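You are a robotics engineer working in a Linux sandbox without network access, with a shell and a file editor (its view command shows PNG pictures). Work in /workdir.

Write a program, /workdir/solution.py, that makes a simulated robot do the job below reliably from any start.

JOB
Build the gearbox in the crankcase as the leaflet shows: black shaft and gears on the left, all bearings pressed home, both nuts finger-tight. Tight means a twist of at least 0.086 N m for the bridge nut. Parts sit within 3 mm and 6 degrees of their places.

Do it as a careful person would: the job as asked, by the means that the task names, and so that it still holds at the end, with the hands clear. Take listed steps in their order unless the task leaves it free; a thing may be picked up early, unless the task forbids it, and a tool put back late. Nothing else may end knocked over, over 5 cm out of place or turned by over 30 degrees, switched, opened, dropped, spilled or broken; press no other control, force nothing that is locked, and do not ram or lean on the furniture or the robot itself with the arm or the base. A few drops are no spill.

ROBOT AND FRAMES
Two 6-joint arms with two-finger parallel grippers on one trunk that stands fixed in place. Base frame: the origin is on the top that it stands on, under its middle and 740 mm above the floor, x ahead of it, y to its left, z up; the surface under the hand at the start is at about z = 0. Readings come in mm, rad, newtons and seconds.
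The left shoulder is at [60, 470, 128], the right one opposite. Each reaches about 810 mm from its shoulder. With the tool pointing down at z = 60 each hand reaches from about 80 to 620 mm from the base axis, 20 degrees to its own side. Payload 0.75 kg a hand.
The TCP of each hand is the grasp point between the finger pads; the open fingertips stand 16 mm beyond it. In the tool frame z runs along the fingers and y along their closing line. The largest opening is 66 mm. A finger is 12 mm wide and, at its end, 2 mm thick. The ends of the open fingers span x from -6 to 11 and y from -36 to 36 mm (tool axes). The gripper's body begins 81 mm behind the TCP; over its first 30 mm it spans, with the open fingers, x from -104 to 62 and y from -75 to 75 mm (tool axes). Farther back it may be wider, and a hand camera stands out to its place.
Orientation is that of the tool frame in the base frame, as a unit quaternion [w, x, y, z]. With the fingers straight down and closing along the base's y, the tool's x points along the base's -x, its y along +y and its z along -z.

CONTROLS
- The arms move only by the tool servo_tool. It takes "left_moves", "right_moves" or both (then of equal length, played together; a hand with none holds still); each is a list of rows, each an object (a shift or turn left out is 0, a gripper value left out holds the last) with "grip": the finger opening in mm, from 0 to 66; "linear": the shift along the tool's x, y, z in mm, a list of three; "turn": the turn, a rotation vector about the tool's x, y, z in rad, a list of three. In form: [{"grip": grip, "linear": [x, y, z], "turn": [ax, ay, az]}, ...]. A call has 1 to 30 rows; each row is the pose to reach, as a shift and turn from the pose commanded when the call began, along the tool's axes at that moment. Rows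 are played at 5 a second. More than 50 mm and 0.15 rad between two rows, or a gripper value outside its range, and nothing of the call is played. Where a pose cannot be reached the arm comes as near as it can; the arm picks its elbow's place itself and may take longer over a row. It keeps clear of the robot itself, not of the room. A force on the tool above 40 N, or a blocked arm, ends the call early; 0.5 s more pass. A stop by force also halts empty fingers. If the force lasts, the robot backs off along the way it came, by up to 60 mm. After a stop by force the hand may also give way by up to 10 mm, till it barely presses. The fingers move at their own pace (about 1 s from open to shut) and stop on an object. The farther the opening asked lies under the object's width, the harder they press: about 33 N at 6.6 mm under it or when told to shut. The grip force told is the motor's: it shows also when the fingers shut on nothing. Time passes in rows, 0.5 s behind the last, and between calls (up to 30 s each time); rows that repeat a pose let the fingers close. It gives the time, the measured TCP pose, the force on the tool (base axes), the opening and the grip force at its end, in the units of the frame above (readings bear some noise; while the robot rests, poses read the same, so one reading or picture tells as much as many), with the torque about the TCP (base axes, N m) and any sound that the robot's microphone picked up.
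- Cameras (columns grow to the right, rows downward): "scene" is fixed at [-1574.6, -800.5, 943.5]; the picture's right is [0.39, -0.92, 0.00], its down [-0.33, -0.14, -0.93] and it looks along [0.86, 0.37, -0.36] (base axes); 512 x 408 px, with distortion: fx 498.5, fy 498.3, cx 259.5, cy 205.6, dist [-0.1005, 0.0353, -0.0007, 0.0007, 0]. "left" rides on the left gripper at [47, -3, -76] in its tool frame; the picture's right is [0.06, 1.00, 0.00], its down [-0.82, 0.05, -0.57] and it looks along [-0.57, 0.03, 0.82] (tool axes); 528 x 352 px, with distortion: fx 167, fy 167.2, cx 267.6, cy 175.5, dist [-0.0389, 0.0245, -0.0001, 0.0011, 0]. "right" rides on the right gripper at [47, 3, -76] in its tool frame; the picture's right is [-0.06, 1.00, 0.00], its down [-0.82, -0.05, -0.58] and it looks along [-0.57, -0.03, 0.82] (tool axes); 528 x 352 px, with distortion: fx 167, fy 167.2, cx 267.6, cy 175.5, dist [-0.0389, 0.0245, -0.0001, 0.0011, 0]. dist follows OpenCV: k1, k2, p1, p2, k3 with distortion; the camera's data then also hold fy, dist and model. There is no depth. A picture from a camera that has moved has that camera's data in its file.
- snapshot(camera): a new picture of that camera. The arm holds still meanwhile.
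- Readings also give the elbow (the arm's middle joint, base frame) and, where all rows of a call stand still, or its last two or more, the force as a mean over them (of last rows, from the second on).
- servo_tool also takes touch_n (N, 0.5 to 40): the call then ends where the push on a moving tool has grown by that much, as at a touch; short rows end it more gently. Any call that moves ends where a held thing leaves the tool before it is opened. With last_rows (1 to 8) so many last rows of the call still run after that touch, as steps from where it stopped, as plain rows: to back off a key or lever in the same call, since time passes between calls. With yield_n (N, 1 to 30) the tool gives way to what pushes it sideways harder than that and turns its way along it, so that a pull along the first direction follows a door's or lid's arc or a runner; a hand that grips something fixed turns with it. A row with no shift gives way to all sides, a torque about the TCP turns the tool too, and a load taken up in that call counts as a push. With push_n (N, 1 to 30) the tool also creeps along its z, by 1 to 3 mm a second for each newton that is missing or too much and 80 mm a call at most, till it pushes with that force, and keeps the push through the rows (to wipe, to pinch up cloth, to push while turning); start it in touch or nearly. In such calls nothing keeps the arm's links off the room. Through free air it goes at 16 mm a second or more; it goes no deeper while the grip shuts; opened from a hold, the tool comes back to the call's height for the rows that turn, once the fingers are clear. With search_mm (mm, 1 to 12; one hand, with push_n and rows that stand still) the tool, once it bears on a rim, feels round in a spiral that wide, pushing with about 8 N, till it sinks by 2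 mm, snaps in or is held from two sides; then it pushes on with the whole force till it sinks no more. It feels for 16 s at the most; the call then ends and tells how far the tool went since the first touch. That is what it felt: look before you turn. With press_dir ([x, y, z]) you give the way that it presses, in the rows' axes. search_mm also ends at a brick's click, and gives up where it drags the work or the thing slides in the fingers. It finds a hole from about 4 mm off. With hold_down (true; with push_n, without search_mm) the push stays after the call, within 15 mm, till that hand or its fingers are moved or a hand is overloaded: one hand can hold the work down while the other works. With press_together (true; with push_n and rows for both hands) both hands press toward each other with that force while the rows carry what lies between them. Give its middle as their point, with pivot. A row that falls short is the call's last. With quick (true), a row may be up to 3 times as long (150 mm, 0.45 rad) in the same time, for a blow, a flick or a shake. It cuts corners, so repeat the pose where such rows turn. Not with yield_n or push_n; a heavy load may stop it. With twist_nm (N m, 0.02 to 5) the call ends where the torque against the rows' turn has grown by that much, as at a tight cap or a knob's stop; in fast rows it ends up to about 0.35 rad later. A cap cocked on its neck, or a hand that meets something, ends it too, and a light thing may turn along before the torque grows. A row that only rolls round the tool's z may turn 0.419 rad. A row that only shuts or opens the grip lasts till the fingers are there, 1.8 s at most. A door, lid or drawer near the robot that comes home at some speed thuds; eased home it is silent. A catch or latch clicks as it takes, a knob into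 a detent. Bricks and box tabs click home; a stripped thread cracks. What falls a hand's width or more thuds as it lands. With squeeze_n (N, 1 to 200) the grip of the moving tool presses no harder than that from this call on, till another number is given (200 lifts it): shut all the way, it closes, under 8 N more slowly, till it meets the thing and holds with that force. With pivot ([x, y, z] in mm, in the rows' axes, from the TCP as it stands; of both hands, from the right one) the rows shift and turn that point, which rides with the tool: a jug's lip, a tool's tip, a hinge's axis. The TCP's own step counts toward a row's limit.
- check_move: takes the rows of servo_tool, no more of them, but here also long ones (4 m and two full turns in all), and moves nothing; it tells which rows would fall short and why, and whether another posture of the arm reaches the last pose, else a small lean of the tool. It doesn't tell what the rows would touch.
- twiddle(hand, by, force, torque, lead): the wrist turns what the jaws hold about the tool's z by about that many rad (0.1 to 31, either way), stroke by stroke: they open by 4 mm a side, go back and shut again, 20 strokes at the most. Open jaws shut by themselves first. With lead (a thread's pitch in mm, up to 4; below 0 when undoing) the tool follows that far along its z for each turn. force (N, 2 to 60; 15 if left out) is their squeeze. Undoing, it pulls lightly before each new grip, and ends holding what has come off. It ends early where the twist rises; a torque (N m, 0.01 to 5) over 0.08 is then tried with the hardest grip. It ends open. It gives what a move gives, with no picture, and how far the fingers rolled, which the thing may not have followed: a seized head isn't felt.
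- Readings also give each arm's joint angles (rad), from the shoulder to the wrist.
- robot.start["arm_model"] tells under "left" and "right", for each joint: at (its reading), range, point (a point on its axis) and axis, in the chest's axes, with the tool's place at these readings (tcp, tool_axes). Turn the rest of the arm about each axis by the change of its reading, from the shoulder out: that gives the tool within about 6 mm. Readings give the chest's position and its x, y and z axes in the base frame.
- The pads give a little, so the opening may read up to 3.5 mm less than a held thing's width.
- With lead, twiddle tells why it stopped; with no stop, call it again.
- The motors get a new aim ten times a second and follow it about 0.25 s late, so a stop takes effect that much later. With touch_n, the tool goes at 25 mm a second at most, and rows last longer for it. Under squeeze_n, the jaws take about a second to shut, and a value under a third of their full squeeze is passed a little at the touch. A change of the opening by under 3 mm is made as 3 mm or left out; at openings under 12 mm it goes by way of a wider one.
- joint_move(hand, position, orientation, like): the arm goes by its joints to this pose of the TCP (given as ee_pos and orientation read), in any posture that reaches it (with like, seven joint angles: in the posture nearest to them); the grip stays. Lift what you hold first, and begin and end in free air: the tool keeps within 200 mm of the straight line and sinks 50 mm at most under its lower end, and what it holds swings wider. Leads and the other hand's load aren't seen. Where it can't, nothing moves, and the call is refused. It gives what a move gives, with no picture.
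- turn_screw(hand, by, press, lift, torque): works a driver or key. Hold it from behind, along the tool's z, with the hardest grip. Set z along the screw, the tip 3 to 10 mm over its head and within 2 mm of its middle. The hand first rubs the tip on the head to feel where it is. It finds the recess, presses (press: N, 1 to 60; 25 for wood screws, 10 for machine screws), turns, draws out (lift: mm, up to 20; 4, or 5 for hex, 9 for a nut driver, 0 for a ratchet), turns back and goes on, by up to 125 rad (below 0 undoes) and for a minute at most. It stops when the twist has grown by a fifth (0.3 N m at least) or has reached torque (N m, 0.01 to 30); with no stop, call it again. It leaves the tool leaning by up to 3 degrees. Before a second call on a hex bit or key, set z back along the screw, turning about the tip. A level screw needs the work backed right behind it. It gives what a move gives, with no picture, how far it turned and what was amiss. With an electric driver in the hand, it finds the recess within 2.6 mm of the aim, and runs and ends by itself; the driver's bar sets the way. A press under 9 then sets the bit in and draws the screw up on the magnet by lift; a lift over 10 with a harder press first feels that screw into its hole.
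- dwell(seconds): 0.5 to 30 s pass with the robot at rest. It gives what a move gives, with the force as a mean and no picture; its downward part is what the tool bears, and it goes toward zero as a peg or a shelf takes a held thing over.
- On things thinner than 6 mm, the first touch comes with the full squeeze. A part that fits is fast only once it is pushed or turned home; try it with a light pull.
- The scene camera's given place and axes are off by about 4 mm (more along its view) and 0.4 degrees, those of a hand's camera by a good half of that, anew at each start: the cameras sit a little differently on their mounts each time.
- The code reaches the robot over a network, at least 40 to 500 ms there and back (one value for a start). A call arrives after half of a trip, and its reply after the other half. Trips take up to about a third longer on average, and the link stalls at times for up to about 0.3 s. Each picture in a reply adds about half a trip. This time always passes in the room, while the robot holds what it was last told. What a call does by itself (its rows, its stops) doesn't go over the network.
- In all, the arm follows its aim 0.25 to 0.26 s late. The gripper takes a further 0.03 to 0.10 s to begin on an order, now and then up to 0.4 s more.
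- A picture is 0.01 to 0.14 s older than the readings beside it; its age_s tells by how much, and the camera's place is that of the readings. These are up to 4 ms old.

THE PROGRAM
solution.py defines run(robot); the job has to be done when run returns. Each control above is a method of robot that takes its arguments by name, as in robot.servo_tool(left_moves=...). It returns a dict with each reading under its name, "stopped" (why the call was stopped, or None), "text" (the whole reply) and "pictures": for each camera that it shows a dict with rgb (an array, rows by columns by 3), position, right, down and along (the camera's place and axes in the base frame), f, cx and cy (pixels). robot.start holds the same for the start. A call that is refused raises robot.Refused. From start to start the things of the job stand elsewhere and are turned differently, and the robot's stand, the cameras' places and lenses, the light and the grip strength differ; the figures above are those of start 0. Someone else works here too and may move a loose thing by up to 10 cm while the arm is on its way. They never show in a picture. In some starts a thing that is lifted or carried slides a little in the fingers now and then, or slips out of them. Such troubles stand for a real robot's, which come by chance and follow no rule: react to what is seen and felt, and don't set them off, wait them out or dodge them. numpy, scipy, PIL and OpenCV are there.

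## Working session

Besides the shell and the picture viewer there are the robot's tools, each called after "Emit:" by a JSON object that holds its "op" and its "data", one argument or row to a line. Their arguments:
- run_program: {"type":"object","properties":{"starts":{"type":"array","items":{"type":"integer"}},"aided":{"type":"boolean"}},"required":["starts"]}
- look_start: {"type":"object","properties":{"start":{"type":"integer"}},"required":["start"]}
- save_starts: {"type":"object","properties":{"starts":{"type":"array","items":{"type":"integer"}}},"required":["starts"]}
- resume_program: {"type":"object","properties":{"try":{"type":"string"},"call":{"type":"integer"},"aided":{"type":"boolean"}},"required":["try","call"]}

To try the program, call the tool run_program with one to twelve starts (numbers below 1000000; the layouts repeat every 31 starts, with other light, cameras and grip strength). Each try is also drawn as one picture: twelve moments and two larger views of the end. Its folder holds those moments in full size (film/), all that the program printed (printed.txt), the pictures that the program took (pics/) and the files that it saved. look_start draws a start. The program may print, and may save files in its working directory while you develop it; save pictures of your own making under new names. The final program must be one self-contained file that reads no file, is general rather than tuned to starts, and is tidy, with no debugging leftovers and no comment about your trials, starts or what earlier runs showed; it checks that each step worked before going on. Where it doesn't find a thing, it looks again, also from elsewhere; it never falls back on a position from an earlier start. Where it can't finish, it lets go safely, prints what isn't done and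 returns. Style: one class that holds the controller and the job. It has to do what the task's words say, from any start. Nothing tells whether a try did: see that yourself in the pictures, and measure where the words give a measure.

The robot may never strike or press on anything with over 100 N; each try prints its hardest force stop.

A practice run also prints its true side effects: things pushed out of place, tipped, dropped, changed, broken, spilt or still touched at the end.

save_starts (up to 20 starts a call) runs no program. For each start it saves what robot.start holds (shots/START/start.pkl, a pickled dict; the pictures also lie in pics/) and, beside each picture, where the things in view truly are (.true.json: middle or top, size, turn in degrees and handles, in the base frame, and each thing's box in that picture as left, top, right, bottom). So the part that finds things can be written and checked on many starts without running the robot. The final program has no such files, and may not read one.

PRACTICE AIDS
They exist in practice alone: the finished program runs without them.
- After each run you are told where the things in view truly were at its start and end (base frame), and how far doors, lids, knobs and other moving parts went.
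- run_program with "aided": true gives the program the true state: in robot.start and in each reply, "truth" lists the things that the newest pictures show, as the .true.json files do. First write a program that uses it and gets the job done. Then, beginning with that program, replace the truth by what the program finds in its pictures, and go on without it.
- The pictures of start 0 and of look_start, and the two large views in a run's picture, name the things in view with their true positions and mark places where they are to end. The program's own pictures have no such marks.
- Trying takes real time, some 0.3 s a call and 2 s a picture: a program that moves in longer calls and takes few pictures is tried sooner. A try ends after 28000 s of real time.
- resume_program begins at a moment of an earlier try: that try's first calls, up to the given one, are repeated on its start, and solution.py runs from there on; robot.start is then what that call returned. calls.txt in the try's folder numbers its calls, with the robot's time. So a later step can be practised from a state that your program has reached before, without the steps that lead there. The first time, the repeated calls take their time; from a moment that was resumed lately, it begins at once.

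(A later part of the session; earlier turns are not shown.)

```bash
cd /workdir; tail -c +29001 src/30_vision.py; cat src/40_motion.py src/45_routes.py src/50_survey.py
```

```text
class Gearbox:
    """The controller of the two arms, and the job."""

    def __init__(self, robot):
        self.robot = robot
        self.arms = [self.new_arm(side) for side in ("left", "right")]
        self.case, self.snapped = None, False
        self.things, self.fitted, self.sightings, self.duds, self.leads = [], [], [], [], {}
        self.far_bench, self.walls = np.zeros(FAR_BENCH.shape[:2]), []
        self.note(robot.start)
        for arm in self.arms:
            arm.command = arm.angles.copy()
            arm.mount = invert(chain(arm, arm.angles)[0]) @ camera_of(robot.start["pictures"][arm.side])

    # Moving.

    def new_arm(self, side):
        model, chest = self.robot.start["arm_model"][side], np.round(self.robot.start["chest position"])
        points = np.array(model["point"])[JOINTS] + chest
        return Record(side=side, sign=1 if side == "left" else -1, axes=unit(np.array(model["axis"])[JOINTS]),
                      points=points, zero=np.array(model["at"])[JOINTS], limits=np.array(model["range"])[JOINTS],
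                      tool=pose(model["tcp"] + chest, square(model["tool_axes"])), shoulder=points[1],
                      calibration=np.zeros(len(CALIBRATION_SPREAD)), held=None, load=None, way=None, parked=False,
                      sense=np.sign(np.dot(model["axis"][6], model["tool_axes"][2])), tip=TIP * Z, ways=np.zeros(6), steps=0, fix=pose(), midline=0.0)

    def note(self, reply):
        """Takes over a reply's readings; the tool's pose gives steadier angles than the joints' own."""
        for arm in self.arms:
            w, x, y, z = reply[arm.side + "_orientation"]
            tool = pose(reply[arm.side + "_ee_pos"], Rotation.from_quat([x, y, z, w]).as_matrix())
            angles = np.array(reply[arm.side + "_joint angles"])[JOINTS]
            solved = solve_chain(arm, tool, angles)
            arm.angles = angles if solved is None else solved
            arm.width = reply[arm.side + "_gripper_width"]
            arm.force = np.array(reply[arm.side + "_wrist_force"])

    def call(self, control, **arguments):
        self.reply = getattr(self.robot, control)(**arguments)
        self.note(self.reply)
        self.snapped |= "snap" in self.reply["text"]
        return self.reply["stopped"]

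    def play(self, arm, waypoints, grip=None, rest=1, stride=45.0, **options):
        """Commands the arm through these joint angles; gives the reason if it was stopped."""
        path, arm.steps = [arm.command], 0
        for goal in waypoints:
            path += list(np.linspace(path[-1], goal, rows_between(arm, path[-1], goal, stride) + 1)[1:])
        path = path[1:] or path
        for first in range(0, len(path), 20):
            chunk = path[first:first + 20] + [path[-1]] * (rest if first + 20 >= len(path) else 0)
            origin = invert(chain(arm, arm.command)[0])
            steps = [origin @ chain(arm, angles)[0] for angles in chunk]
            rows = [{"linear": step[:3, 3].tolist(), "turn": turn_vector(step[:3, :3]).tolist()} for step in steps]
            if grip is not None:
                rows = [dict(row, grip=float(grip)) for row in rows]
            stopped = self.call("servo_tool", **{arm.side + "_moves": rows}, **options)
            arm.command = arm.angles.copy() if stopped else chunk[-1]
            if arm.load and arm.width < PARTS[arm.load.name].width - 5:
                raise Failure(f"the {self.lose(arm).name} slipped in the fingers")
            if stopped:
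                return stopped
        return None

    def roll(self, arm, *angles, pace=.4, **options):
        """Turns the hand about its own axis to one angle after the other; gives the reason if it was stopped."""
        rows = [{"turn": [0, 0, part]} for start, end in zip((0, *angles), angles)
                for part in np.linspace(start, end, 2 + int(abs(end - start) / pace))[1:].tolist()]
        stopped = self.call("servo_tool", **{arm.side + "_moves": rows + rows[-1:]}, **options)
        arm.command = arm.angles.copy() if stopped else arm.command + np.eye(6)[5] * angles[-1] * arm.sense
        return stopped

    def reach(self, arm, goal):
        angles = joint_angles(arm, goal, 15)
        if angles is None:
            raise Failure(f"the {arm.side} arm is at the end of its reach")
        return angles

    def shift(self, arm, goal, force=(0, 0, 0), via=(), **options):
        """Moves to the goal, each joint being commanded past it by its friction and by what the force takes."""
        angles, start = self.reach(arm, goal), via[-1] if len(via) else arm.angles
        tool, axes, points = chain(arm, angles)
        load = twists(axes, points, tool[:3, 3])[:3].T @ force / STIFFNESS
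        ahead = angles + load - start
        lead = np.sign(ahead) * DEAD_BAND * (np.abs(ahead) > STILL)
        return self.play(arm, [*via, start + lead, angles + load + lead], **options)

    def steer(self, arm, goal, via=(), **options):
        """A move in free air, after which the way that each joint went tells where its command lies."""
        start = via[-1] if len(via) else arm.angles
        stopped = self.shift(arm, goal, via=via, **options)
        if not stopped and np.linalg.norm(arm.force * (.5, .5, 1)) > CONTACT:
            return "blocked"
        if not stopped:
            arm.ways = np.sign(arm.angles - start) * (np.abs(arm.angles - start) > 2 * STILL)
            arm.command = arm.angles + np.where(arm.ways, arm.ways * DEAD_BAND,
                                                np.clip(arm.command - arm.angles, -DEAD_BAND, DEAD_BAND))
        return stopped

    def lower(self, arm, goal, *heights, **options):
        """Comes down to these heights over the goal, step by step, and gives how far it is off the last.

        The joints keep their ways, so that their slack stays the same and the scatter of the steps averages out.
        Waist and shoulder would lose a small turn in their friction; the other joints make up for them."""
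        for height in heights:
            stop, start, steps = shifted(goal, Z * height), arm.angles, min(arm.steps + 1, 4)
            angles, shoulder = self.reach(arm, stop), self.reach(arm, goal)[1] - start[1]
            still = np.zeros(6, bool)
            still[0] = abs(angles[0] - start[0]) < (1.5 if steps == 1 else 4) * DEAD_BAND[0]
            still[1] = shoulder > -3 * DEAD_BAND[1] and (angles[1] < start[1] if arm.ways[1] > 0 else shoulder < DEAD_BAND[1])
            tool, axes, points = chain(arm, angles + arm.calibration[5:11])
            slopes = twists(axes, points, carry(tool, arm.tip)) * np.array([1, 1, 1, 20, 20, 20])[:, None]
            angles[~still] += np.linalg.lstsq(slopes[:, ~still], slopes @ ((angles - start) * still), rcond=None)[0]
            ways = np.where(np.abs(angles - start) > REVERSAL, np.sign(angles - start), arm.ways)
            ways[1] = 1 if shoulder > -3 * DEAD_BAND[1] else -1
            arm.ways = np.where(still, arm.ways, ways)
            held = np.r_[(arm.command[0] + start[0]) / 2, arm.command[1:]]
            self.play(arm, [np.where(still, held, angles + ways * DEAD_BAND)], **{"stride": 10, **options})
            going = ((arm.angles - start) * ways > 2 * STILL) & ~still
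            slack = arm.command - arm.angles
            error = ways * going * DEAD_BAND - slack
            arm.command = np.where(going | (DEAD_BAND < DEAD_BAND[0]), arm.command + error / np.r_[1, [steps] * 5],
                                   arm.angles + np.clip(slack, -DEAD_BAND, DEAD_BAND))
            arm.steps = steps
        return carry(self.tool(arm), arm.tip) - carry(stop, arm.tip)

    # Keeping clear.

    def fixtures(self):
        """The solids of the robot and the gearbox."""
        found = [solid(pose(600 * Z), 50, 600)] + ([] if self.case is None else case_solids(self.case))
        for arm in self.arms:
            foot = arm.shoulder * (1, 1, 0)
            found += [solid(pose(foot + 75 * Z), 115, 75), solid(pose(foot + 190 * Z), 85, 190)]
        return found + [body for thing in self.fitted for body in solids_of(PARTS[thing.name], thing.frame)]

    def solids(self, skip=None, walls=True):
        """All that stands on the bench, as far as it is known."""
        found = self.fixtures() + self.walls * walls
        for thing in self.things:
            if thing is not skip and not any(thing is arm.load for arm in self.arms):
                found += solids_of(PARTS[thing.name], thing.frame)
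        return np.array(found)

    def shape(self, arm, grip=None):
        """Balls that fill the hand and its load, in the tool's frame, while the fingers move to that opening."""
        if arm.load:
            return np.r_[hand_balls(arm.width), carry_balls(arm.held, balls_of(PARTS[arm.load.name]))]
        grip = arm.width if grip is None else grip
        return np.vstack([hand_balls(width) for width in np.linspace(grip, arm.width, 1 + int((abs(grip - arm.width) + 17) / 20))])

    def raised(self, arm, angles, height):
        """The joint angles with the hand and its load over that height, drawn in if need be."""
        tool = true_tool(arm, angles)
        balls = carry_balls(tool, self.shape(arm))
        rise = max(0, height - (balls[:, 2] - balls[:, 3]).min())
        inward = unit((arm.shoulder - tool[:3, 3]) * (1, 1, 0))
        for drawn in range(0, 200, 20):
            found = joint_angles(arm, shifted(tool, Z * rise + inward * drawn))
            if found is not None:
                return found
        return angles

    def home(self, arm):
        return tool_pose(arm.shoulder * (1, 1, 0) + (270, -40 * arm.sign, 265), 0)

    def route(self, arm, angles, gap, heights):
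        """The stops of the lowest way to these joint angles that keeps its margin, which is less next to its ends."""
        def spare(via):
            stops = [arm.angles, *via, angles]
            path = np.vstack([np.linspace(a, b, 2 + rows_between(arm, a, b, 18)) for a, b in zip(stops, stops[1:])])
            gaps, places = np.array([gap(posture) for posture in path]), np.array([chain(arm, at)[0][:2, 3] for at in path])
            margins = [gaps[end] - 2 + .15 * np.linalg.norm(places - places[end], axis=1) for end in (0, -1)]
            return (gaps - np.minimum(MARGIN, np.min(margins, 0))).min()

        routes = [[]] if len(heights) > 1 else []
        for height in heights:
            up, over = self.raised(arm, arm.angles, height), self.raised(arm, angles, height)
            routes += [[up], [over], [up, over]] if len(heights) > 1 else [[up, over]]
        routes.append([up, joint_angles(arm, self.home(arm)), over])
        via = next((route for route in routes if spare(route) > 0), None)
        return [stop for stop in (max(routes, key=spare) if via is None else via) for _ in range(2)]

    def travel(self, arm, goal, grip=None, room=-np.inf):
        """Goes to a pose if it has that room, by a high way if the low one proves blocked; tells whether it did."""
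        angles, shape = joint_angles(arm, goal), self.shape(arm, grip)
        solids = np.r_[self.solids(), [solid(pose(), 3000, 100)]]

        def gap(posture):
            return clearance(arm_balls(arm, posture, shape), solids)

        if angles is None or gap(angles) < room:
            return False
        for other in self.arms:
            if other is not arm and not other.parked:
                self.park(other)
        arm.parked = False
        return any(not self.steer(arm, goal, via=self.route(arm, angles, gap, heights), rest=3, grip=grip)
                   for heights in (ROUTE_HEIGHTS, ROUTE_HEIGHTS[-1:]))

    def park(self, arm):
        arm.parked = True
        self.travel(arm, self.home(arm))
        arm.parked = True

    # Looking and calibrating.

    def look(self, arm):
        """A new picture of the arm's camera, with where that camera truly is."""
        picture = self.robot.snapshot(camera=arm.side)["pictures"][arm.side]
        angles = solve_chain(arm, camera_of(picture) @ invert(arm.mount), arm.angles)
        if angles is not None:
            arm.angles = angles
        lens = Record(focal=np.array([picture["f"], picture["fy"]]), centre=np.array([picture["cx"], picture["cy"]]),
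                      distortion=picture["dist"])
        rgb = np.asarray(picture["rgb"], np.float32)
        view = Record(arm=arm, angles=arm.angles, width=arm.width, camera=true_camera(arm, arm.angles)[0], lens=lens, rgb=rgb,
                      colours=against_bench(rgb), screens=np.array(self.fixtures()))
        view.clear = clear_of_fingers(view)
        return view

    def look_from(self, arm, position, yaw, lean=0.0, roll=0.0):
        goal = tool_pose(position, yaw, lean) @ pose(axes=turn(X * roll))
        return self.look(arm) if self.travel(arm, goal) else None

    def record(self, view, marks, rays):
        """Keeps rays to bolt holes (by number) or parts for the calibration, and fits it anew."""
        if marks:
            self.sightings.append(Record(arm=view.arm, angles=view.angles, marks=marks, rays=np.array(rays)))
            self.calibrate()
            view.camera = true_camera(view.arm, view.angles)[0]

    def calibrate(self):
        """Fits both arms' errors and the places of the crankcase and the parts to all the sightings."""
        size = len(CALIBRATION_SPREAD)
        parts = {id(mark): mark for seen in self.sightings for mark in seen.marks if isinstance(mark, Record)}
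        columns = {key: 2 * size + 3 + 2 * index for index, key in enumerate(parts)}
        spread = np.r_[CALIBRATION_SPREAD, CALIBRATION_SPREAD, np.full(3 + 2 * len(parts), 1e3)]
        for scale in (8, 2, .8, .8):
            normal, pull = np.diag(spread ** -2), np.zeros(len(spread))
            pull[:2 * size] = -np.concatenate([arm.calibration for arm in self.arms]) / spread[:2 * size] ** 2
            holes = bolt_holes(self.case)
            for seen in self.sightings:
                camera, slopes = true_camera(seen.arm, seen.angles)
                points = np.array([mark.frame[:3, 3] if id(mark) in parts else holes[mark] for mark in seen.marks])
                rays = seen.rays @ camera[:3, :3].T
                hits = camera[:3, 3] + rays * ((points[:, 2] - camera[2, 3]) / rays[:, 2])[:, None]
                doubt = np.linalg.norm(hits - camera[:3, 3], axis=1) / -rays[:, 2] / 900 + .15
                weights = robust(np.linalg.norm(points - hits, axis=1), scale * doubt / .4) / doubt
                for axis in (0, 1):
                    rows, first = np.zeros((len(points), len(spread))), 0 if seen.arm is self.arms[0] else size
                    rows[:, first:first + size] = plane_slopes(camera, hits, np.eye(3)[[axis] * len(hits)]) @ slopes
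                    for row, mark, point in zip(rows, seen.marks, points):
                        if id(mark) in parts:
                            row[columns[id(mark)] + axis] = -1
                        else:
                            row[2 * size + axis] = -1
                            row[2 * size + 2] = -np.cross(Z, point - self.case[:3, 3])[axis]
                    rows *= weights[:, None]
                    normal += rows.T @ rows
                    pull += rows.T @ ((points - hits)[:, axis] * weights)
            change = np.linalg.solve(normal, pull)
            for index, arm in enumerate(self.arms):
                arm.calibration = arm.calibration + change[index * size:(index + 1) * size]
            x, y, yaw = change[2 * size:2 * size + 3]
            self.case = nudged(self.case, np.array([x, y, 0, 0, 0, yaw]))
            for key, part in parts.items():
                part.frame = shifted(part.frame, np.r_[change[columns[key]:columns[key] + 2], 0])

    def sight_case(self, view):
        """Records the bolt holes that show in the view; gives their number."""
        if self.case is not None and sum(seen.arm is view.arm for seen in self.sightings) >= 3:
            rays = track_bolt_holes(view, self.case, 8)
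        else:
            centre = np.r_[CASE_AHEAD, view.camera[1, 3], 0] if self.case is None else self.case[:3, 3]
            match = match_bolt_holes(view, centre, 230)
            if match is None:
                return 0
            rays = match[1]
            if self.case is None:
                self.case = match[0]
        self.record(view, list(rays), list(rays.values()))
        return len(rays)

    def sight_rings(self, view):
        """Lists the ringed parts that show in the view, and records them."""
        found = self.list_rings(view, RINGED)
        self.record(view, [thing for thing, _ in found], [rays_to(view, frame[:3, 3]) for _, frame in found])

    def find_case(self, arm):
        """Scans along the bench till the crankcase's holes show."""
        first = [] if self.case is None else [self.case[1, 3]] * 2
        for index, side in enumerate(first + [arm.sign * side for side in (60, -60, 180, 0, 120, -120, 260, -180)]):
            for swing in (-.6, .9):
                view = self.look_at(np.array([CASE_AHEAD, side, RIM_Z]), arm.sign * swing * (1 + index % 2), [arm], 150)
                if view and self.sight_case(view):
                    return True
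        return False

    def survey(self, arm):
        """Views of the crankcase and of the arm's half of the bench, with the wrist turned all ways."""
        if not self.find_case(arm):
            raise Failure("the crankcase was not found", ATTEMPTS // 2)
        views = []
        for ahead, side, swing, lean, roll in CASE_STANDS + BENCH_STANDS:
            if (ahead, side, swing, lean, roll) in CASE_STANDS:
                point = carry(self.case, (ahead, arm.sign * side, RIM_Z))
                view = self.look_at(point, arm.sign * swing, [arm], 135, lean, arm.sign * roll)
            else:
                view = self.look_from(arm, (ahead, arm.sign * side, 170), arm.sign * swing, lean, arm.sign * roll)
            if view:
                self.sight_case(view)
                self.sight_rings(view)
                views.append(view)
        return views
```

```bash
cd /workdir; cat src/52_finding.py src/55_planning.py
```

```text
    # Finding the parts.

    def sight_bench(self, view):
        """Puts up walls where the far side of the bench is hidden, as by the leaflet."""
        seen = in_sight(view, FAR_BENCH) & (np.linalg.norm(FAR_BENCH - view.camera[:3, 3], axis=2) < 500)
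        self.far_bench += seen * (sample(view, tinted(view.colours, BENCH_TINT), FAR_BENCH) - .4)
        hidden = ndimage.binary_opening(self.far_bench <= 0, np.ones((4, 17)))
        fronts, self.walls = np.where(hidden.any(0), hidden.argmax(0), -9), []
        for run in np.split(np.arange(len(fronts)), np.flatnonzero(np.abs(np.diff(fronts)) > 3) + 1):
            if len(run) > 8 and fronts[run[0]] >= 0:
                x, y, _ = FAR_BENCH[fronts[run], run].T
                foot = pose((x.mean(), y.mean(), 0), turn(-Z * np.polyfit(y, x, 1)[0]) @ turn(Y * LEAFLET_LEAN))
                self.walls.append(solid(foot @ pose((22, 0, 310)), 5, 310, 55, np.ptp(y) + 5))

    def doubts(self, name, frame):
        """How often a part was thought to be in this place and was not."""
        return sum(dud == name and np.linalg.norm(middle(PARTS[name], frame) - place) < 10 for dud, place in self.duds)

    def vacant(self, name, frame):
        """Whether a part could be in this place, which nothing else takes up."""
        return gaps_to(middle(PARTS[name], frame), self.solids(walls=False)) > 0 and not self.doubts(name, frame)

    def list_rings(self, view, names):
        """Enters those of these ringed parts that show in the view into the list; gives each with its pose as seen."""
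        found = []
        for name, _, guess in rings_in(view, names, view.camera[:3, 3] * (1, 1, 0), min(300, 1.2 * view.camera[2, 3])):
            frame = measure(view, PARTS[name], [guess], FLAT)
            if frame is not None:
                alike = [thing for thing in self.loose(name) if np.linalg.norm(thing.frame[:3, 3] - frame[:3, 3]) < 25]
                if not alike and self.vacant(name, frame):
                    alike = [thing_of(name, frame)]
                    self.things += alike
                found += [(thing, frame) for thing in alike[:1]]
        return found

    def guesses(self, views, name, points):
        """Lists of (score, frame) for a part, the likelier ways for it to stand first, each with its spread."""
        kind = PARTS[name]
        if "shaft" in name:
            yield FLAT, [(.6, resting(kind, carry(board.frame, (x, 0, 0)) * (1, 1, 0) + BOARD_FOOT * Z))
                         for board in self.loose("board") for x in (-BOARD_HOLE, BOARD_HOLE)]
        yield FLAT, shapes_in(views, kind, 0, points)
        if "shaft" in name:
            yield ASKEW, [shape for raised in (0, .25) for shape in shapes_in(views, kind, side_tilt(kind) - raised, points)]

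    def list_shapes(self, views, name, points):
        """Enters the missing parts of that name into the list, if their silhouettes show on a grid of the bench.

        Gives the places where they show less clearly."""
        kind, fits = PARTS[name], []
        for spread, shapes in self.guesses(views, name, points):
            for score, frame in islice((shape for shape in distinct(kind, shapes) if self.vacant(name, shape[1])), 10):
                frame, share = agreement(views, kind, frame, spread)
                fits.append((share + score / 2, frame))
                DEBUG.append((name, score, share, frame))
            fits.sort(key=lambda fit: -fit[0])
            for score, frame in fits:
                if score > kind.sure and self.missing(name) and self.vacant(name, frame):
                    self.things.append(thing_of(name, frame))
            if not self.missing(name):
                break
        return [middle(kind, frame) * (1, 1, 0) for _, frame in distinct(kind, fits) if self.vacant(name, frame)]

    def loose(self, name):
        return [thing for thing in self.things if thing.name == name]

    def missing(self, name):
        return PARTS[name].count > sum(thing.name == name for thing in self.things + self.fitted)

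    def forget(self, thing, dud=False):
        """Takes a thing off the list; the search for it will begin at its last place."""
        place = middle(PARTS[thing.name], thing.frame)
        self.things = [other for other in self.things if other is not thing]
        self.leads[thing.name] = [place * (1, 1, 0)]
        self.duds += [(thing.name, place)] * dud

    def look_at(self, point, swing=0.0, arms=None, height=155, lean=0.0, roll=0.0):
        """A view from over a point, from the side that swing chooses; None where no arm gets there."""
        for arm in arms or sorted(self.arms, key=lambda arm: np.linalg.norm(point - arm.shoulder)):
            x, y, _ = point - arm.shoulder
            for more, turned in ((0, 0), (.25, 0), (0, 1), (0, -1), (.5, 0), (.75, 0), (.5, -swing)):
                goal = tool_pose(point, np.arctan2(y, x), lean + more) @ pose(axes=turn(X * roll) @ turn(-Z * (swing + turned)))
                if self.travel(arm, goal @ pose(-Z * height / np.cos(lean + more)), grip=OPEN, room=10):
                    return self.look(arm)
        return None

    def look_round(self, point, heights):
        """Slantwise views of a point from all sides, from the first of the heights that has room.

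        The crankshaft's hole is left out of them, since it looks like a black part."""
        views, arms = [], sorted(self.arms, key=lambda arm: np.linalg.norm(point - arm.shoulder))
        for yaw in np.arange(-2.5, 2.6, 1.25):
            for height, arm, lean in product(heights, arms, (.4, .2, 0, -.25)):
                if self.travel(arm, tool_pose(point, yaw, lean) @ pose(-Z * height), grip=OPEN, room=12):
                    views.append(self.sight_site(arm))
                    views[-1].clear &= clear_of(views[-1], [carry(self.case, circle(16) * CRANK_HOLE + CRANK)])
                    break
        return views

    def strays(self, name, point, half, heights, guesses=()):
        """The likeliest poses of a part within half of a point, however it lies there, as (score, frame)."""
        kind, views, fits = PARTS[name], self.look_round(point, heights), []
        if len(views) > 1:
            found = strays_in(views, kind, point, half, self.solids(walls=False), posts_of(self.case))
            for score, frame in [*guesses, *islice(distinct(kind, found), 10)]:
                frame, share = agreement(views, kind, frame, ANYHOW)
                fits.append((share + score / 2, righted(kind, frame)))
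                DEBUG.append((name, score, share, frame))
        known = np.array([middle(PARTS[thing.name], thing.frame) for thing in self.things + self.fitted])
        return [(score, frame) for score, frame in distinct(kind, fits)
                if self.doubts(name, frame) < 3 and np.linalg.norm(known - middle(kind, frame), axis=1).min() > 6]

    def examine(self, name, guess):
        """Looks closely at where a part seems to be; gives it as it lies, or None."""
        kind = PARTS[name]
        fits = self.strays(name, middle(kind, guess), 18, np.array([70, 110, 150]) + kind.height / 2, [(.7, guess)])
        if not fits or fits[0][0] < 1:
            return None
        frame = fits[0][1]
        centre, foot = middle(kind, frame), lowest(kind, frame)
        if tilt_of(frame) < .15 and foot < 3:
            return thing_of(name, resting(kind, centre * (1, 1, 0), heading(frame)))
        if np.linalg.norm((posts_of(self.case) - centre)[:, :2], axis=1).min() < 8:
            return thing_of(name, frame, rise=max(20, 140 - foot))
        return thing_of(name, frame, rise=55, slant=True) if foot > 20 else thing_of(name, frame)

    def scan(self, name, points, swings):
        """Looks from over these points for parts on the bench. Once the work has begun, they may have toppled."""
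        views = []
        for point, swing in product(points, swings):
            view = self.missing(name) and self.look_at(point, swing)
            if view:
                views.append(view)
                self.sight_bench(view)
                self.list_rings(view, list(filter(self.missing, RINGED)))
                known = len(self.things)
                if not PARTS[name].rings:
                    self.list_shapes(views[-6:], name, grid(point, 260, MAP_STEP))
                if self.fitted:
                    self.things, fresh = self.things[:known], self.things[known:]
                    self.things += [self.examine(name, thing.frame) or thing for thing in fresh]

    def hunt(self, name, points):
        """Looks round these points for parts that have fallen and lie anyhow."""
        for point in points:
            if self.missing(name):
                for score, frame in self.strays(name, point * (1, 1, 0) + RIM_Z * Z, 125, (140, 170))[:3]:
                    if score > .55 and self.missing(name):
                        thing = self.examine(name, frame)
                        self.things += [thing] if thing else []
                        self.duds += [] if thing else [(name, middle(PARTS[name], frame))]

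    def search(self, name):
        """Looks for the missing parts of that name, first where they are likely to be; tells whether all were found."""
        likely, crankcase = self.leads.get(name, []), carry(self.case, 45 * X)
        centre = likely[0] if self.fitted and likely else crankcase

        def bench(step):
            points = [point for point in grid((320, 0, 0), 680, step).reshape(-1, 3) if 70 < point[0] < 600]
            return sorted(points, key=lambda point: np.linalg.norm(point - centre))

        self.scan(name, likely, (.8, -.8, 2.2))
        self.hunt(name, [point for point in likely if np.linalg.norm(point - crankcase) > 110] + [crankcase] * bool(likely))
        self.scan(name, bench(170), (.8, -.8))
        self.hunt(name, bench(225))
        return not self.missing(name)

    def take_stock(self, views):
        """Lists the parts without rings that show in these views of the whole bench."""
        for view in views:
            view.camera = true_camera(view.arm, view.angles)[0]
            self.sight_bench(view)
        bench = grid((350, 0, 0), 760, MAP_STEP)
        for name in SHAPED:
            self.leads[name] = self.list_shapes(views, name, bench[np.abs(bench[:, 0, 0] - 350) < 330])[:2]

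    def explore(self):
        """Calibrates the arms and lists what lies on the bench."""
        self.take_stock([view for arm in self.arms for view in self.survey(arm)])

    # Choosing the arm and its grip.

    def best_grip(self, way, site, solids, width=None):
        """The cost and the yaw of the best way to hold a part at a site, and on its way out of there."""
        arm, kind, best = way.arm, PARTS[site.name], (np.inf, None)
        hand = hand_balls(width or opening(site))
        for yaw in np.arange(0, 2 * np.pi - .01, np.pi if kind.length or abs(site.frame[2, 2]) < .7 else np.pi / 12):
            goal, lift = grip_pose(kind, site.frame, yaw, way, site.floor)
            if (carry(goal, BODY[:, :3])[:, 2] - BODY[:, 3]).min() < 8:
                continue
            out = way_out(site, goal)
            gap = clearance(np.vstack([carry_balls(shifted(goal, out * up), hand) for up in np.arange(0, site.rise, 15)]), solids)
            cost = 20 / (gap + .5) + way.upright * np.arccos(min(1, -goal[2, 2])) ** 2 + .1 * lift ** 2 if gap > 0 else np.inf
            if cost < best[0]:
                low, high = (joint_angles(arm, shifted(goal, out * up)) for up in (0, site.rise - lift))
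                if low is not None and high is not None:
                    best = min(best, (cost + strain(arm, high), yaw), key=lambda entry: entry[0])
        return best

    def fittings(self, step, leans):
        """The ways to put a part in its place, cheapest first."""
        solids, found = self.solids(), []
        for arm, lean in product(self.arms, leans):
            way = Record(arm=arm, lean=lean, depth=step.depth, upright=step.upright)
            cost, way.yaw = self.best_grip(way, step, solids)
            way.cost, way.upright = 2 * cost, 0
            if way.yaw is not None:
                found.append(way)
        if not found:
            raise Failure(f"the place of the {step.name} is out of reach")
        return sorted(found, key=lambda way: way.cost)

    def best_pick(self, site, ways, solids):
        """Of the ways to fit a part, the one that is best with picking it up at that site: cost, yaw, way."""
        best = (np.inf, None, None)
        for way in ways:
            if way.cost < best[0]:
                cost, yaw = self.best_grip(way, site, solids)
                best = min(best, (cost + way.cost, yaw, way), key=lambda entry: entry[0])
        return best

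    def free_spots(self, thing, tilt, giver, taker):
        """Poses on the bench with room for a thing at that tilt, those that suit both arms first."""
        kind, solids, found = PARTS[thing.name], self.solids(thing), []
        balls = balls_of(kind)
        for point in grid((270, 0, 0), 420, 30).reshape(-1, 3):
            reaches = [np.linalg.norm((point - arm.shoulder)[:2]) for arm in (giver, taker)]
            if 100 < point[0] < 450 and abs(point[1]) < 430 and 230 < min(reaches) and max(reaches) < 600:
                x, y, _ = point - giver.shoulder if toppled(thing) else taker.shoulder - point
                for yaw in np.arctan2(y, x) + np.array([0, .5, -.5] if kind.length or tilt else [0]):
                    frame = resting(kind, point, yaw, tilt)
                    gap = clearance(carry_balls(frame, balls), solids)
                    if gap > 12:
                        found.append((max(max(reaches), 380) + 2500 / min(gap, 60), frame))
        return [frame for _, frame in sorted(found, key=lambda entry: entry[0])]

    def best_spot(self, thing, lift, ways):
        """Where to set down a thing that is held that way, to be fitted in one of these if any: cost, yaw, spot.

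        A shaft is laid on its side where the grip allows it. A toppled part is turned a good way back and will fall the rest."""
        solids, best, tried = self.solids(thing), (np.inf, None, None), 0
        sideways = (ways or abs(lift.lean) >= SIDE_LEAN) if "shaft" in thing.name else thing.frame[2, 2] < -.6
        tilt = side_tilt(PARTS[thing.name]) if sideways else .55 * toppled(thing)
        for spot in self.free_spots(thing, tilt, lift.arm, (ways or [lift])[0].arm)[:60]:
            site = thing_of(thing.name, spot)
            cost, yaw = self.best_grip(lift, site, solids)
            if cost < best[0] - (ways[0].cost if ways else 0):
                cost += self.best_pick(site, ways, solids)[0] if ways else 0
                best = min(best, (cost, yaw, spot), key=lambda entry: entry[0])
            tried += best[0] < np.inf
            if tried > 10:
                break
        return best

    def lifts(self, site, depth, width=None):
        """The ways to get at a site with either arm and at any lean, cheapest first, as (cost, yaw, way)."""
        ways = [Record(arm=arm, lean=lean, depth=depth, upright=3) for arm, lean in product(self.arms, LEANS)]
        picks = [(*self.best_grip(way, site, self.solids(site), width), way) for way in ways]
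        return sorted((pick for pick in picks if pick[0] < np.inf), key=lambda pick: pick[0])

    def relay(self, thing, ways):
        """Brings a thing to a free spot from which it can be fitted in one of these ways, or at least to some spot."""
        for onward, (_, yaw, lift) in product((ways, []), self.lifts(thing, PARTS[thing.name].depth)):
            _, down, spot = self.best_spot(thing, lift, onward)
            if spot is not None:
                self.take(thing, lift, yaw)
                self.put_down(lift.arm, spot, down)
                return
        self.drag(thing)
        raise Failure(f"the fingers could not get round the {thing.name}")

    def fetch(self, step):
        """Takes the step's part into the hand that is to fit it; gives the way to fit it."""
        if not self.search(step.name) and not self.loose(step.name):
            self.duds = []
            raise Failure(f"the {step.name} was not found", ATTEMPTS // 2)
        ways = self.fittings(step, step.leans)
        picks = [(*self.best_pick(thing, ways, self.solids(thing)), thing) for thing in self.loose(step.name)]
        cost, yaw, way, thing = min(picks, key=lambda pick: (lowest(PARTS[step.name], pick[3].frame) < 20, pick[0]))
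        if toppled(thing):
            self.relay(thing, [])
            raise Failure(f"the {step.name} had to be turned over")
        if cost > ways[0].cost + step.relay:
            self.relay(thing, ways)
            cost, yaw, way = self.best_pick(thing, ways, self.solids(thing))
        if way is None:
            raise Failure(f"the {step.name} lies awkwardly")
        self.take(thing, way, yaw)
        return way
```

```bash
cd /workdir; cat src/60_handling.py src/65_fitting.py src/70_job.py
```

```text
    # Picking up and carrying.

    def tool(self, arm):
        return true_tool(arm, arm.angles)

    def withdraw(self, arm, rise, way=Z):
        self.steer(arm, shifted(self.tool(arm), way * rise), stride=12)

    def take(self, thing, way, yaw):
        """Picks up a thing that is about where the list has it."""
        arm, kind = way.arm, PARTS[thing.name]
        depth, goal = kind.radius if lies(thing.frame) else way.depth, grip_pose(kind, thing.frame, yaw, way)[0]
        out, rise = way_out(thing, goal), max(thing.rise, depth + 15)
        if not self.travel(arm, shifted(goal, out * rise), grip=opening(thing)):
            raise Failure(f"the way to the {thing.name} is blocked")
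        frame = measure(self.look(arm), kind, [thing.frame], FLAT)
        if frame is not None:
            thing.frame, goal = frame, grip_pose(kind, frame, yaw, way, thing.floor)[0]
        elif not (thing.slant or toppled(thing)):
            self.forget(thing, dud=True)
            raise Failure(f"the {thing.name} is not where it was")
        for height in (*np.arange(depth + 8, thing.rise - 15, 15)[:0:-1], depth + 8, *np.linspace(depth + 2, 0, 2 + int(depth / 15))):
            lag = self.lower(arm, shifted(goal, (out - Z) * height), height)
        if abs(lag[2]) > .8:
            self.lower(arm, goal, 0)
        self.play(arm, [], grip=0, rest=3, squeeze_n=200)
        if not -4.5 < arm.width - kind.width < 1.5 + 3 * toppled(thing):
            self.play(arm, [], grip=opening(thing), rest=2)
            self.withdraw(arm, rise, out)
            self.forget(thing, dud=True)
            raise Failure(f"the {thing.name} was missed")
        arm.load, arm.way, arm.held = thing, way, invert(self.tool(arm)) @ thing.frame
        arm.held[1, 3] = arm.midline
        self.withdraw(arm, thing.rise, out)
        thing.floor, thing.rise, thing.slant = None, HOVER, False

    def drag(self, thing):
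        """Draws a thing towards the open, with the shut fingertips pressed on it."""
        kind, solids = PARTS[thing.name], self.solids(thing)
        centre, foot = middle(kind, thing.frame), lowest(kind, thing.frame)
        around = solids[solids[:, 14] - solids[:, 11] > foot + 3]
        shift = max(circle(16) * 25, key=lambda shift: gaps_to(centre + np.outer((.2, .5, 1), shift), around).sum())
        site = thing_of(thing.name, pose(centre + Z * (centre[2] - foot)), rise=55, slant=True)
        self.forget(thing, dud=True)
        for _, yaw, way in self.lifts(site, 0, SHUT)[:1]:
            arm, goal = way.arm, grip_pose(kind, site.frame, yaw, way)[0]
            out = way_out(site, goal)
            if self.travel(arm, shifted(goal, out * site.rise), grip=SHUT):
                arm.fix = pose()
                self.lower(arm, shifted(goal, (out - Z) * 30), 30)
                self.lower(arm, shifted(goal, (out - Z) * 8), 8)
                self.sink(arm, goal, (2, -2, -5, -8))
                self.shift(arm, shifted(self.tool(arm), shift), force=-4 * Z, stride=5, touch_n=15)
                self.withdraw(arm, site.rise, out)

    def carrying(self, arm, frame, yaw):
        """The tool's pose, about at this yaw to the frame, that holds its load in the frame's place."""
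        axis = DOWN @ arm.held[:3, 2]
        tool = pose(axes=turn(Z * yaw) @ turn(unit(np.cross(axis, Z) + 1e-9) * np.arccos(min(1, axis[2]))) @ DOWN)
        if PARTS[arm.load.name].length:
            tool = pose(axes=turn(-Z * wrap(heading(tool @ arm.held), np.pi))) @ tool
        return frame @ shifted(tool, -(tool @ arm.held)[:3, 3])

    def measure_load(self, arm, view):
        """Notes how the load sits in the fingers, where it may have swivelled or slid; tells whether it was seen."""
        kind, tool = PARTS[arm.load.name], view.camera @ invert(true_mount(arm))
        pads = tool @ pose((kind.pad, 0, TIP))
        frames = [shifted(pads @ pose(axes=turn(Y * swivel)) @ invert(pads) @ tool @ arm.held, -Z * slide)
                  for slide in (0, 4, 8) for swivel in (0, .25, -.25)]
        frame = measure(view, kind, frames, SHAFT_IN_HAND if "shaft" in arm.load.name else IN_HAND, pads)
        if frame is not None:
            arm.held = invert(tool) @ frame
            if kind.rings:
                arm.midline = (arm.midline + arm.held[1, 3]) / 2
        return frame is not None

    def bring(self, arm, frame, rise, yaw):
        """Carries the load to that height over the frame's place, looks at it, and gives the tool's goal."""
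        if not self.travel(arm, self.carrying(arm, shifted(frame, Z * rise), yaw)):
            raise Failure(f"the way of the {arm.load.name} is blocked")
        self.measure_load(arm, self.sight_site(arm))
        return self.carrying(arm, frame, yaw)

    def unload(self, arm):
        thing = arm.load
        thing.frame, arm.load, arm.tip = self.tool(arm) @ arm.held, None, TIP * Z
        return thing

    def let_go(self, arm, spare):
        """Opens the fingers by that much more than their load's width; gives the thing."""
        thing = self.unload(arm)
        self.play(arm, [], grip=min(OPEN, PARTS[thing.name].width + spare), rest=2)
        return thing

    def lose(self, arm):
        """After a slip: gives up the load. What the fingers have caught again is first lowered till it rests."""
        thing = self.unload(arm)
        self.forget(thing)
        if arm.width > 3:
            arm.fix, tool = pose(), self.tool(arm)
            sunk = self.sink(arm, tool, -np.arange(3, min(40, tip_height(tool, arm.width)), 3))
            self.play(arm, [], grip=opening(thing), rest=2)
            self.withdraw(arm, 30 - sunk)
        return thing

    def put_down(self, arm, frame, yaw):
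        """Sets the load down on the bench."""
        goal = self.bring(arm, frame, HOVER, yaw)
        arm.fix = pose()
        self.sink(arm, goal, (6, max(-.5, 1 - tip_height(goal, arm.width))))
        thing = self.let_go(arm, 12)
        thing.frame = shifted(frame, (thing.frame - frame)[:3, 3] * (1, 1, 0))
        self.withdraw(arm, HOVER)
        if tilt_of(frame) > .1 and "shaft" not in thing.name:
            self.forget(thing)

    def sight_site(self, arm):
        """Looks at the bolt holes from where the hand is, and notes the move that puts the arm's model right."""
        view = self.look(arm)
        rays, believed = track_bolt_holes(view, self.case, 4), view.camera
        if len(rays) >= 2:
            view.camera, _ = refine_camera(view, np.array(list(rays.values())), bolt_holes(self.case)[list(rays)],
                                           [1] * 3 + [.003] * 3)
        arm.fix = believed @ invert(view.camera)
        return view

    def sink(self, arm, goal, heights, turning=()):
        """Comes down through these heights over the goal till something is in the way; gives the height reached.

        At the heights for turning, the hand turns to and fro, so that splines find each other."""
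        height = lag = 0
        for height in heights:
            for _ in range(3):
                lag = self.lower(arm, arm.fix @ goal, height)[2]
                if lag < LAG or arm.force[2] > BEARING:
                    break
            if height in turning:
                before = self.tool(arm)[2, 3]
                self.roll(arm, .6, -.6, 0, pace=.11)
                lag += self.tool(arm)[2, 3] - before
            if lag > LAG:
                break
        return height + lag

    def push(self, arm, goal, force):
        """Presses straight down at the goal, slowly harder till something snaps, and lifts off."""
        goal = arm.fix @ goal
        self.lower(arm, goal, 6, 1.5)
        angles = self.reach(arm, goal)
        tool, axes, points = chain(arm, angles)
        load = -twists(axes, points, carry(tool, arm.tip))[2] / STIFFNESS
        start = arm.command + angles - arm.angles
        for level in np.arange(0, force - 1, 5):
            stopped = self.play(arm, [start + load * (level + more) for more in (2.5, 5)], rest=2)
            if stopped or self.snapped:
                break
        DEBUG.append(level + 5)
        self.shift(arm, shifted(goal, 10 * Z), via=[] if stopped else [start], stride=10)

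    # Fitting the parts.

    def insert(self, way, step):
        """Lowers the load into its place. On a rim it tries again a little aside, on teeth a little turned."""
        arm, kind, height = way.arm, PARTS[step.name], step.rise
        self.bring(arm, step.frame, step.rise, way.yaw)
        splines = SPLINES if step.name == "sprocket" else []
        for x, y in np.multiply(PROBES, step.probe):
            centred = self.carrying(arm, step.frame, way.yaw)
            goal = shifted(centred, (x * np.cross(centred[:3, 1], Z) + y * centred[:3, 1]) * (1, 1, 0))
            arm.tip = carry(arm.held, -Z * kind.height)
            release = max(step.release, (step.floor or 0) + .4 - tip_height(goal, kind.width))
            heights = np.r_[np.arange(step.entry + 12, height, 13)[::-1], step.entry + np.array([7, 2.5, -.5])]
            heights = np.r_[heights, splines if len(splines) else (step.entry - 3, step.entry - 6)]
            heights = np.r_[heights, [height for height in (42, 33, 24, 15, 11.5, 9, 5) if height < heights[-1] - 2]]
            heights = np.r_[heights[heights > release + 1.5], release]
            height = self.sink(arm, goal, heights, splines)
            if np.hypot(x, y) > 2 and release + step.slack < height < step.entry - 1.5:
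                goal, height = centred, self.sink(arm, centred, np.r_[height, heights[heights < height]])
            for twist in TWISTS:
                if not release + step.slack < height < step.mesh:
                    break
                self.withdraw(arm, 3)
                turned = step.frame @ pose(axes=turn(Z * twist)) @ invert(step.frame) @ goal
                height = self.sink(arm, turned, heights[heights < height + 2])
            if height < release + step.slack and self.sits_level(arm):
                return
            rise = max(6, step.entry + 15 - height)
            self.withdraw(arm, rise)
            self.measure_load(arm, self.sight_site(arm))
            height += rise
        self.withdraw(arm, max(0, step.rise - height))
        raise Failure(f"the {step.name} does not go in")

    def sits_level(self, arm):
        """Whether the load is still level; one that has met something off its middle swivels between the fingers."""
        kind = PARTS[arm.load.name]
        if not (kind.rings or kind.length) or not self.measure_load(arm, self.sight_site(arm)):
            return True
        return tilt_of(self.tool(arm) @ arm.held) < (.035 if kind.length else .17)

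    def inspect(self, arm, step):
        """The pose of the step's part against its place, if it shows on its axis there or has stuck somewhat higher."""
        level = [shifted(step.frame, Z * up) for up in np.arange(0, min(step.entry, 45) + 3, 4)]
        frame, share = best_fit([self.sight_site(arm)], PARTS[step.name], level, ASKEW if step.floor else ON_AXIS)
        return offset_of(step, frame) if share > PARTS[step.name].proof else None

    def check(self, step):
        """The same, once two views from different sides agree on it. Shafts are looked at slantwise."""
        offsets, height = [], max(step.rise + 10, 165 - step.frame[2, 3])
        for swing in (.9, -.9, 0, 2.0, -2.0):
            view = self.look_at(step.frame[:3, 3], swing, height=height, lean=.35 * ("shaft" in step.name))
            offset = view and self.inspect(view.arm, step)
            if offset is not None:
                if any(abs(offset[2, 3] - other[2, 3]) < 3 for other in offsets):
                    return offset
                offsets.append(offset)
        return None

    def review(self, arm, step):
        """The same for a part that the hand has just left; one view will do if it shows the part home."""
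        offset = None if "shaft" in step.name else self.inspect(arm, step)
        if offset is None or not (PARTS[step.name].rings or offset[2, 3] < 1.5):
            offset = self.check(step)
        if offset is None:
            raise Failure(f"the {step.name} does not show in its place")
        return offset

    def press(self, step, offset, force):
        """Presses a part down with both fingertips; a tilted one with one of them on its high side. Gives its new offset."""
        kind, way = PARTS[step.name], self.fittings(step, [0])[0]
        arm, yaw = way.arm, way.yaw
        if tilt_of(offset) > .08 and not kind.length:
            yaw += wrap(np.arctan2(offset[1, 2], offset[0, 2]) + np.pi / 2 - yaw, np.pi)
        goal = grip_pose(kind, shifted(step.frame, Z * max(offset[2, 3], 0)), yaw, Record(depth=0, lean=0))[0]
        if self.travel(arm, shifted(goal, Z * 25), grip=SHUT if "shaft" in step.name else np.clip(kind.width - 10, 18, 26)):
            self.sight_site(arm)
            self.push(arm, goal, force)
            self.withdraw(arm, 15)
        return self.review(arm, step)

    def tighten(self, step, offset):
        """Runs a nut down its stud, stroke by stroke, till it withstands the torque twice running. Gives its new offset."""
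        kind, way, stops = PARTS[step.name], self.fittings(step, [0])[0], 0
        arm, top, goal = way.arm, np.clip(offset[2, 3], 0, 8), grip_pose(kind, step.frame, way.yaw, way)[0]
        goal = goal @ pose(axes=turn(-Z * (STROKE / 2 + arm.sense * self.reach(arm, goal)[5])))
        if not self.travel(arm, shifted(goal, Z * (top + 25)), grip=opening(step)):
            raise Failure("the way to the nut is blocked")
        self.sight_site(arm)
        self.lower(arm, arm.fix @ goal, top + 14, top + 7, top + 2)
        for _ in range(14):
            start, seated = arm.command[5], top < .1
            self.lower(arm, arm.fix @ goal, top)
            self.play(arm, [], grip=0, rest=3, squeeze_n=200 if seated else 20)
            if arm.width < kind.width - 4:
                break
            stopped = self.roll(arm, 2.5, pace=.1, twist_nm=TORQUE) if seated else self.roll(arm, STROKE, twist_nm=TORQUE / 2)
            stops = stops + 1 if stopped and "torque" in stopped and seated else 0
            top = 0 if stopped else max(0, top - STROKE * PITCH / 2 / np.pi)
            self.play(arm, [], grip=opening(step), rest=2)
            if stops == 2:
                break
            self.roll(arm, (start - arm.command[5]) * arm.sense)
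        self.play(arm, [], grip=opening(step), rest=2)
        self.withdraw(arm, 25)
        if stops < 2:
            raise Failure("the nut does not tighten")
        return self.review(arm, step)

    def set_in(self, step):
        """Fetches the step's part, puts it in and lets go. Gives its offset."""
        step.begun = False
        way = self.fetch(step)
        arm, step.begun, self.snapped = way.arm, True, False
        self.insert(way, step)
        self.forget(self.let_go(arm, 4 if step.floor else 7))
        self.withdraw(arm, max(step.depth + 15, step.rise - PARTS[step.name].height))
        return self.review(arm, step)

    def trace(self, step):
        """Finds out where the step's part has got to; gives its offset if that is its place or the way into it."""
        offset = self.check(step)
        if offset is None:
            self.search(step.name)
            for thing in self.loose(step.name):
                if offset_of(step, thing.frame) is not None:
                    self.forget(thing)
                    return offset_of(step, thing.frame)
        return offset

    def fit(self, step):
        """Does one step of the leaflet, or what is left of it, and checks it."""
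        offset = self.trace(step) if step.begun and self.missing(step.name) else None
        if offset is None:
            offset = self.set_in(step)
        if offset[2, 3] > step.stuck or tilt_of(offset) > (.11 if step.floor else .3):
            self.things.append(thing_of(step.name, step.frame @ offset, step.floor, max(20, step.rise - offset[2, 3])))
            raise Failure(f"the {step.name} has stuck on its way in")
        if step.name == "nut":
            offset = self.tighten(step, offset)
        elif step.floor:
            for force in (35, 45):
                offset = offset if self.snapped else self.press(step, offset, force)
            if not self.snapped:
                raise Failure(f"the {step.name} does not snap home")
        elif offset[2, 3] > 1.5 or tilt_of(offset) > .08:
            offset = self.press(step, offset, 15)
        if offset[2, 3] > 3.5:
            raise Failure(f"the {step.name} is not in its place")
        self.fitted.append(thing_of(step.name, step.frame))

    # The job.

    def recover(self):
        """After a step that failed: sets down what a hand still holds."""
        for arm in self.arms:
            if arm.load:
                _, yaw, spot = self.best_spot(arm.load, arm.way, [])
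                if spot is None:
                    self.lose(arm)
                else:
                    self.put_down(arm, spot, yaw)

    def clear_fallen(self, step):
        """Lays a shaft that lies on its side where it is easy to take, since it may hide or pin another part."""
        for thing in self.loose(step.name):
            if lies(thing.frame):
                place = thing.frame[:3, 3] * (1, 1, 0)
                self.relay(thing, self.fittings(step, step.leans))
                view = self.look_at(place)
                if view:
                    self.list_rings(view, list(filter(self.missing, RINGED)))

    def attempt(self, action, *arguments):
        """Tries an action again and again, with empty hands; tells whether it worked."""
        used = 0
        while used < ATTEMPTS:
            try:
                self.recover()
                action(*arguments)
                return True
            except (Failure, self.robot.Refused) as failure:
                used += getattr(failure, "weight", 1)
                print(f"Trouble: {failure}.")
        return False

    def lay_out(self, steps):
        """Makes sure that every part is on the list before the first one is fitted."""
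        for step in steps:
            step.frame = self.case @ step.place
        for step in steps:
            if "shaft" in step.name:
                self.search(step.name)
                self.attempt(self.clear_fallen, step)
        for name in dict.fromkeys(step.name for step in steps):
            self.search(name)

    def retire(self):
        for arm in self.arms:
            self.park(arm)

    def run(self):
        steps = leaflet_steps()
        if self.attempt(self.explore) and self.attempt(self.lay_out, steps):
            while steps and self.attempt(self.fit, steps[0]):
                steps.pop(0)
        self.attempt(self.retire)
        print(f"Not fitted: {', '.join(step.name for step in steps)}." if steps else "The gearbox is built.")


def run(robot):
    Gearbox(robot).run()
```

```bash
cd /workdir; cat dev.py; cat lg.sh; cat tx.py; ls runs/051_start33 | head -20
```

```text
"""dev wrapper for whole runs: logs, keeps views, saves a state before each attempt; can resume."""
import sys,glob,traceback
from devrun import *
from gearbox import *
import gearbox
np.set_printoptions(precision=1)
TN={'large bearing':'large bearing','small bearing':'small bearing','spacer':'brass spacer','white gear':'white ringed silver gear','sprocket':'front sprocket','nut':'bridge nut','bridge':'bearing bridge','main shaft':'main shaft','output shaft':'output shaft','board':'board'}
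for c in('red','yellow','blue'):
    for b in('silver','black'): TN[f'{c} {b} gear']=f'{c} ringed {b} gear'
def truth(job,name): return [(t['centre'],t.get('tilt'),t.get('yaw')) for t in (job.robot.truth or []) if TN[name] in t['name']]
def fdesc(name,f): return '%s %s tilt %.0f yaw %.0f'%(name,middle(PARTS[name],f).round(1),np.degrees(np.arccos(min(1,f[2,2]))),np.degrees(np.arctan2(f[1,2],f[0,2]) if lies(f) else heading(f)))
class Dev(Gearbox):
    verbose=False; resumed=False
    cap=2500
    def call(s,*a,**k):
        if s.robot.t>s.cap: raise SystemExit('time cap')
        return Gearbox.call(s,*a,**k)
    def L(s,*a): log(s.robot.n,'t=%.0f'%s.robot.t,*a)
    def explore(s):
        if s.resumed: return
        t=time.process_time(); Gearbox.explore(s); s.L('EXPLORED cpu %.0f'%(time.process_time()-t),'case',s.case[:3,3],'missing',[k for k in PARTS if s.missing(k)])
        for t in s.things: log('    ',fdesc(t.name,t.frame))
    def lay_out(s,steps):
        if s.resumed:
            for step in steps: step.frame=s.case@step.place
        else: Gearbox.lay_out(s,steps)
    def attempt(s,action,*a):
        if action.__name__ not in('fit','clear_fallen'): return Gearbox.attempt(s,action,*a)
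        step=a[0]; key=(action.__name__,step.name,round(step.place[1,3]))
        s.__dict__.setdefault('done_keys',[])
        if key in s.done_keys: return True
        def logged(step):
            t=time.process_time(); s.L('BEGIN',*key)
            try: action(step)
            except Failure as f: s.L('FAILURE',f,truth(s,step.name)); raise
            s.L('OK',*key,'cpu %.0f'%(time.process_time()-t),truth(s,step.name) if key[0]=='fit' else '')
        save(s,str(key)); ok=Gearbox.attempt(s,logged,step)
        if ok: s.done_keys.append(key)
        return ok
    def strays(s,name,point,half,*a,**k):
        n=s.robot.n; t=time.process_time(); r=Gearbox.strays(s,name,point,half,*a,**k)
        s.L('  strays',n,name,point,half,'cpu %.0f'%(time.process_time()-t),' ; '.join('%.2f %s'%(sc,fdesc(name,f)[len(name):]) for sc,f in r[:3]),'TRUE',truth(s,name)); return r
    def scan(s,name,points,swings):
        if s.missing(name): s.L('  scan',name,len(points))
        Gearbox.scan(s,name,points,swings)
    def take(s,thing,way,yaw):
        s.L('take',way.arm.side,fdesc(thing.name,thing.frame),'grip yaw %.2f lean %.2f'%(wrap(yaw),way.lean)); Gearbox.take(s,thing,way,yaw); s.L('  width %.1f'%way.arm.width)
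    def put_down(s,arm,frame,yaw):
        s.L('put_down',arm.side,fdesc(arm.load.name,frame)); Gearbox.put_down(s,arm,frame,yaw)
    def measure_load(s,a,v):
        old=a.held; ok=Gearbox.measure_load(s,a,v); h=a.held
        s.L('  held',*((h[:3,3]-old[:3,3],np.degrees(turn_vector(h[:3,:3]@old[:3,:3].T))) if ok else ('NOT SEEN',)),'mid',middle(PARTS[a.load.name],invert(a.fix)@s.tool(a)@h)-s.case[:3,3],truth(s,a.load.name)); return ok
    def sink(s,arm,goal,heights,*a):
        h=Gearbox.sink(s,arm,goal,heights,*a); s.L('  sink to %.1f of %.1f'%(h,heights[-1] if len(heights) else 0),arm.force,carry(s.tool(arm),arm.tip)[:2]-carry(arm.fix@goal,arm.tip)[:2]); return h
    def push(s,arm,goal,force):
        Gearbox.push(s,arm,goal,force); s.L('  push',arm.side,force,'snapped',s.snapped,'at',DEBUG[-1])
    def roll(s,arm,angle,*a,**k):
        a0=arm.angles[5]; r=Gearbox.roll(s,arm,angle,*a,**k); s.L('  roll %.2f got %.2f'%(angle,(arm.angles[5]-a0)*arm.sense),k,'w %.1f'%arm.width,'F',arm.force,'tq',s.reply[arm.side+'_torque'],s.tool(arm)[:3,3]-s.case[:3,3],truth(s,'nut')); return r
    def inspect(s,arm,step,*a,**k):
        f=Gearbox.inspect(s,arm,step,*a,**k); s.L('  inspect',None if f is None else (f[:3,3],'tilt %.0f'%np.degrees(tilt_of(f))));return f
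    def look_at(s,point,*a,**k):
        v=Gearbox.look_at(s,point,*a,**k); hasattr(s,'done_keys') and s.L('  look_at',point,v and v.arm.side); return v
    def travel(s,arm,goal,*a,**k):
        ok=Gearbox.travel(s,arm,goal,*a,**k)
        if not ok and 'room' not in k: s.L('  travel FAILED',arm.side,goal[:3,3],arm.force)
        return ok
def go(robot,state=None,cls=Dev,**attrs):
    if state: job=load(cls,robot,'/workdir/runs/'+state); job.resumed=True; [setattr(a,'sense',np.sign(a.axes[5]@a.tool[:3,2])) for a in job.arms]
    else: job=cls(Proxy(robot))
    job.__dict__.update(attrs); keep_views(job)
    try: job.run()
    except (Exception,SystemExit): log(traceback.format_exc()); print(traceback.format_exc()[-600:])
    job.L('END'); save(job,'end'); return job
#!/bin/bash
# lg.sh RUN lo hi : compact log between call numbers
awk -v lo=$2 -v hi=$3 '$1+0>=lo && $1+0<=hi' runs/$1/log.txt | grep -vE "STATE|look_at" | sed -E 's/ t=[0-9]+ +/ /; s/\.0([],)])/\1/g; s/ +/ /g; s/\[ /[/g; s/ \]/]/g; s/; the commanded pose is now the measured one//; s/array//g' | cut -c1-${4:-170}
import re,sys
t=open(f'/workdir/runs/{sys.argv[1]}/texts.txt').read().split('### ')[1:]
for b in t:
    n=int(b.split()[0])
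    if int(sys.argv[2])<=n<=int(sys.argv[3]):
        h=b.split('\n')[0]; side='right' if 'right' in h else 'left'
        if 'snapshot' in h: continue
        g=lambda k:(re.search(side+'_'+k+r': (.*)',b) or [0,''])[1]
        extra=[l[:110] for l in b.split('\n')[1:] if l.strip() and not re.match(r'\s*(left_|right_|t:|chest)',l)]
        print(n,h[h.index('{'):].replace("'",'').replace('_moves','').strip(),g('ee_pos'),'F',g('wrist_force'),'w',g('gripper_width'),g('grasp_force'),*extra)
calls.txt
film
film.png
log.txt
pics
printed.txt
solution.py
state_0091.pkl
state_0206.pkl
state_0237.pkl
state_0266.pkl
state_0295.pkl
state_0325.pkl
state_0354.pkl
state_0450.pkl
state_0548.pkl
state_0579.pkl
state_0620.pkl
state_0703.pkl
state_0724.pkl
```

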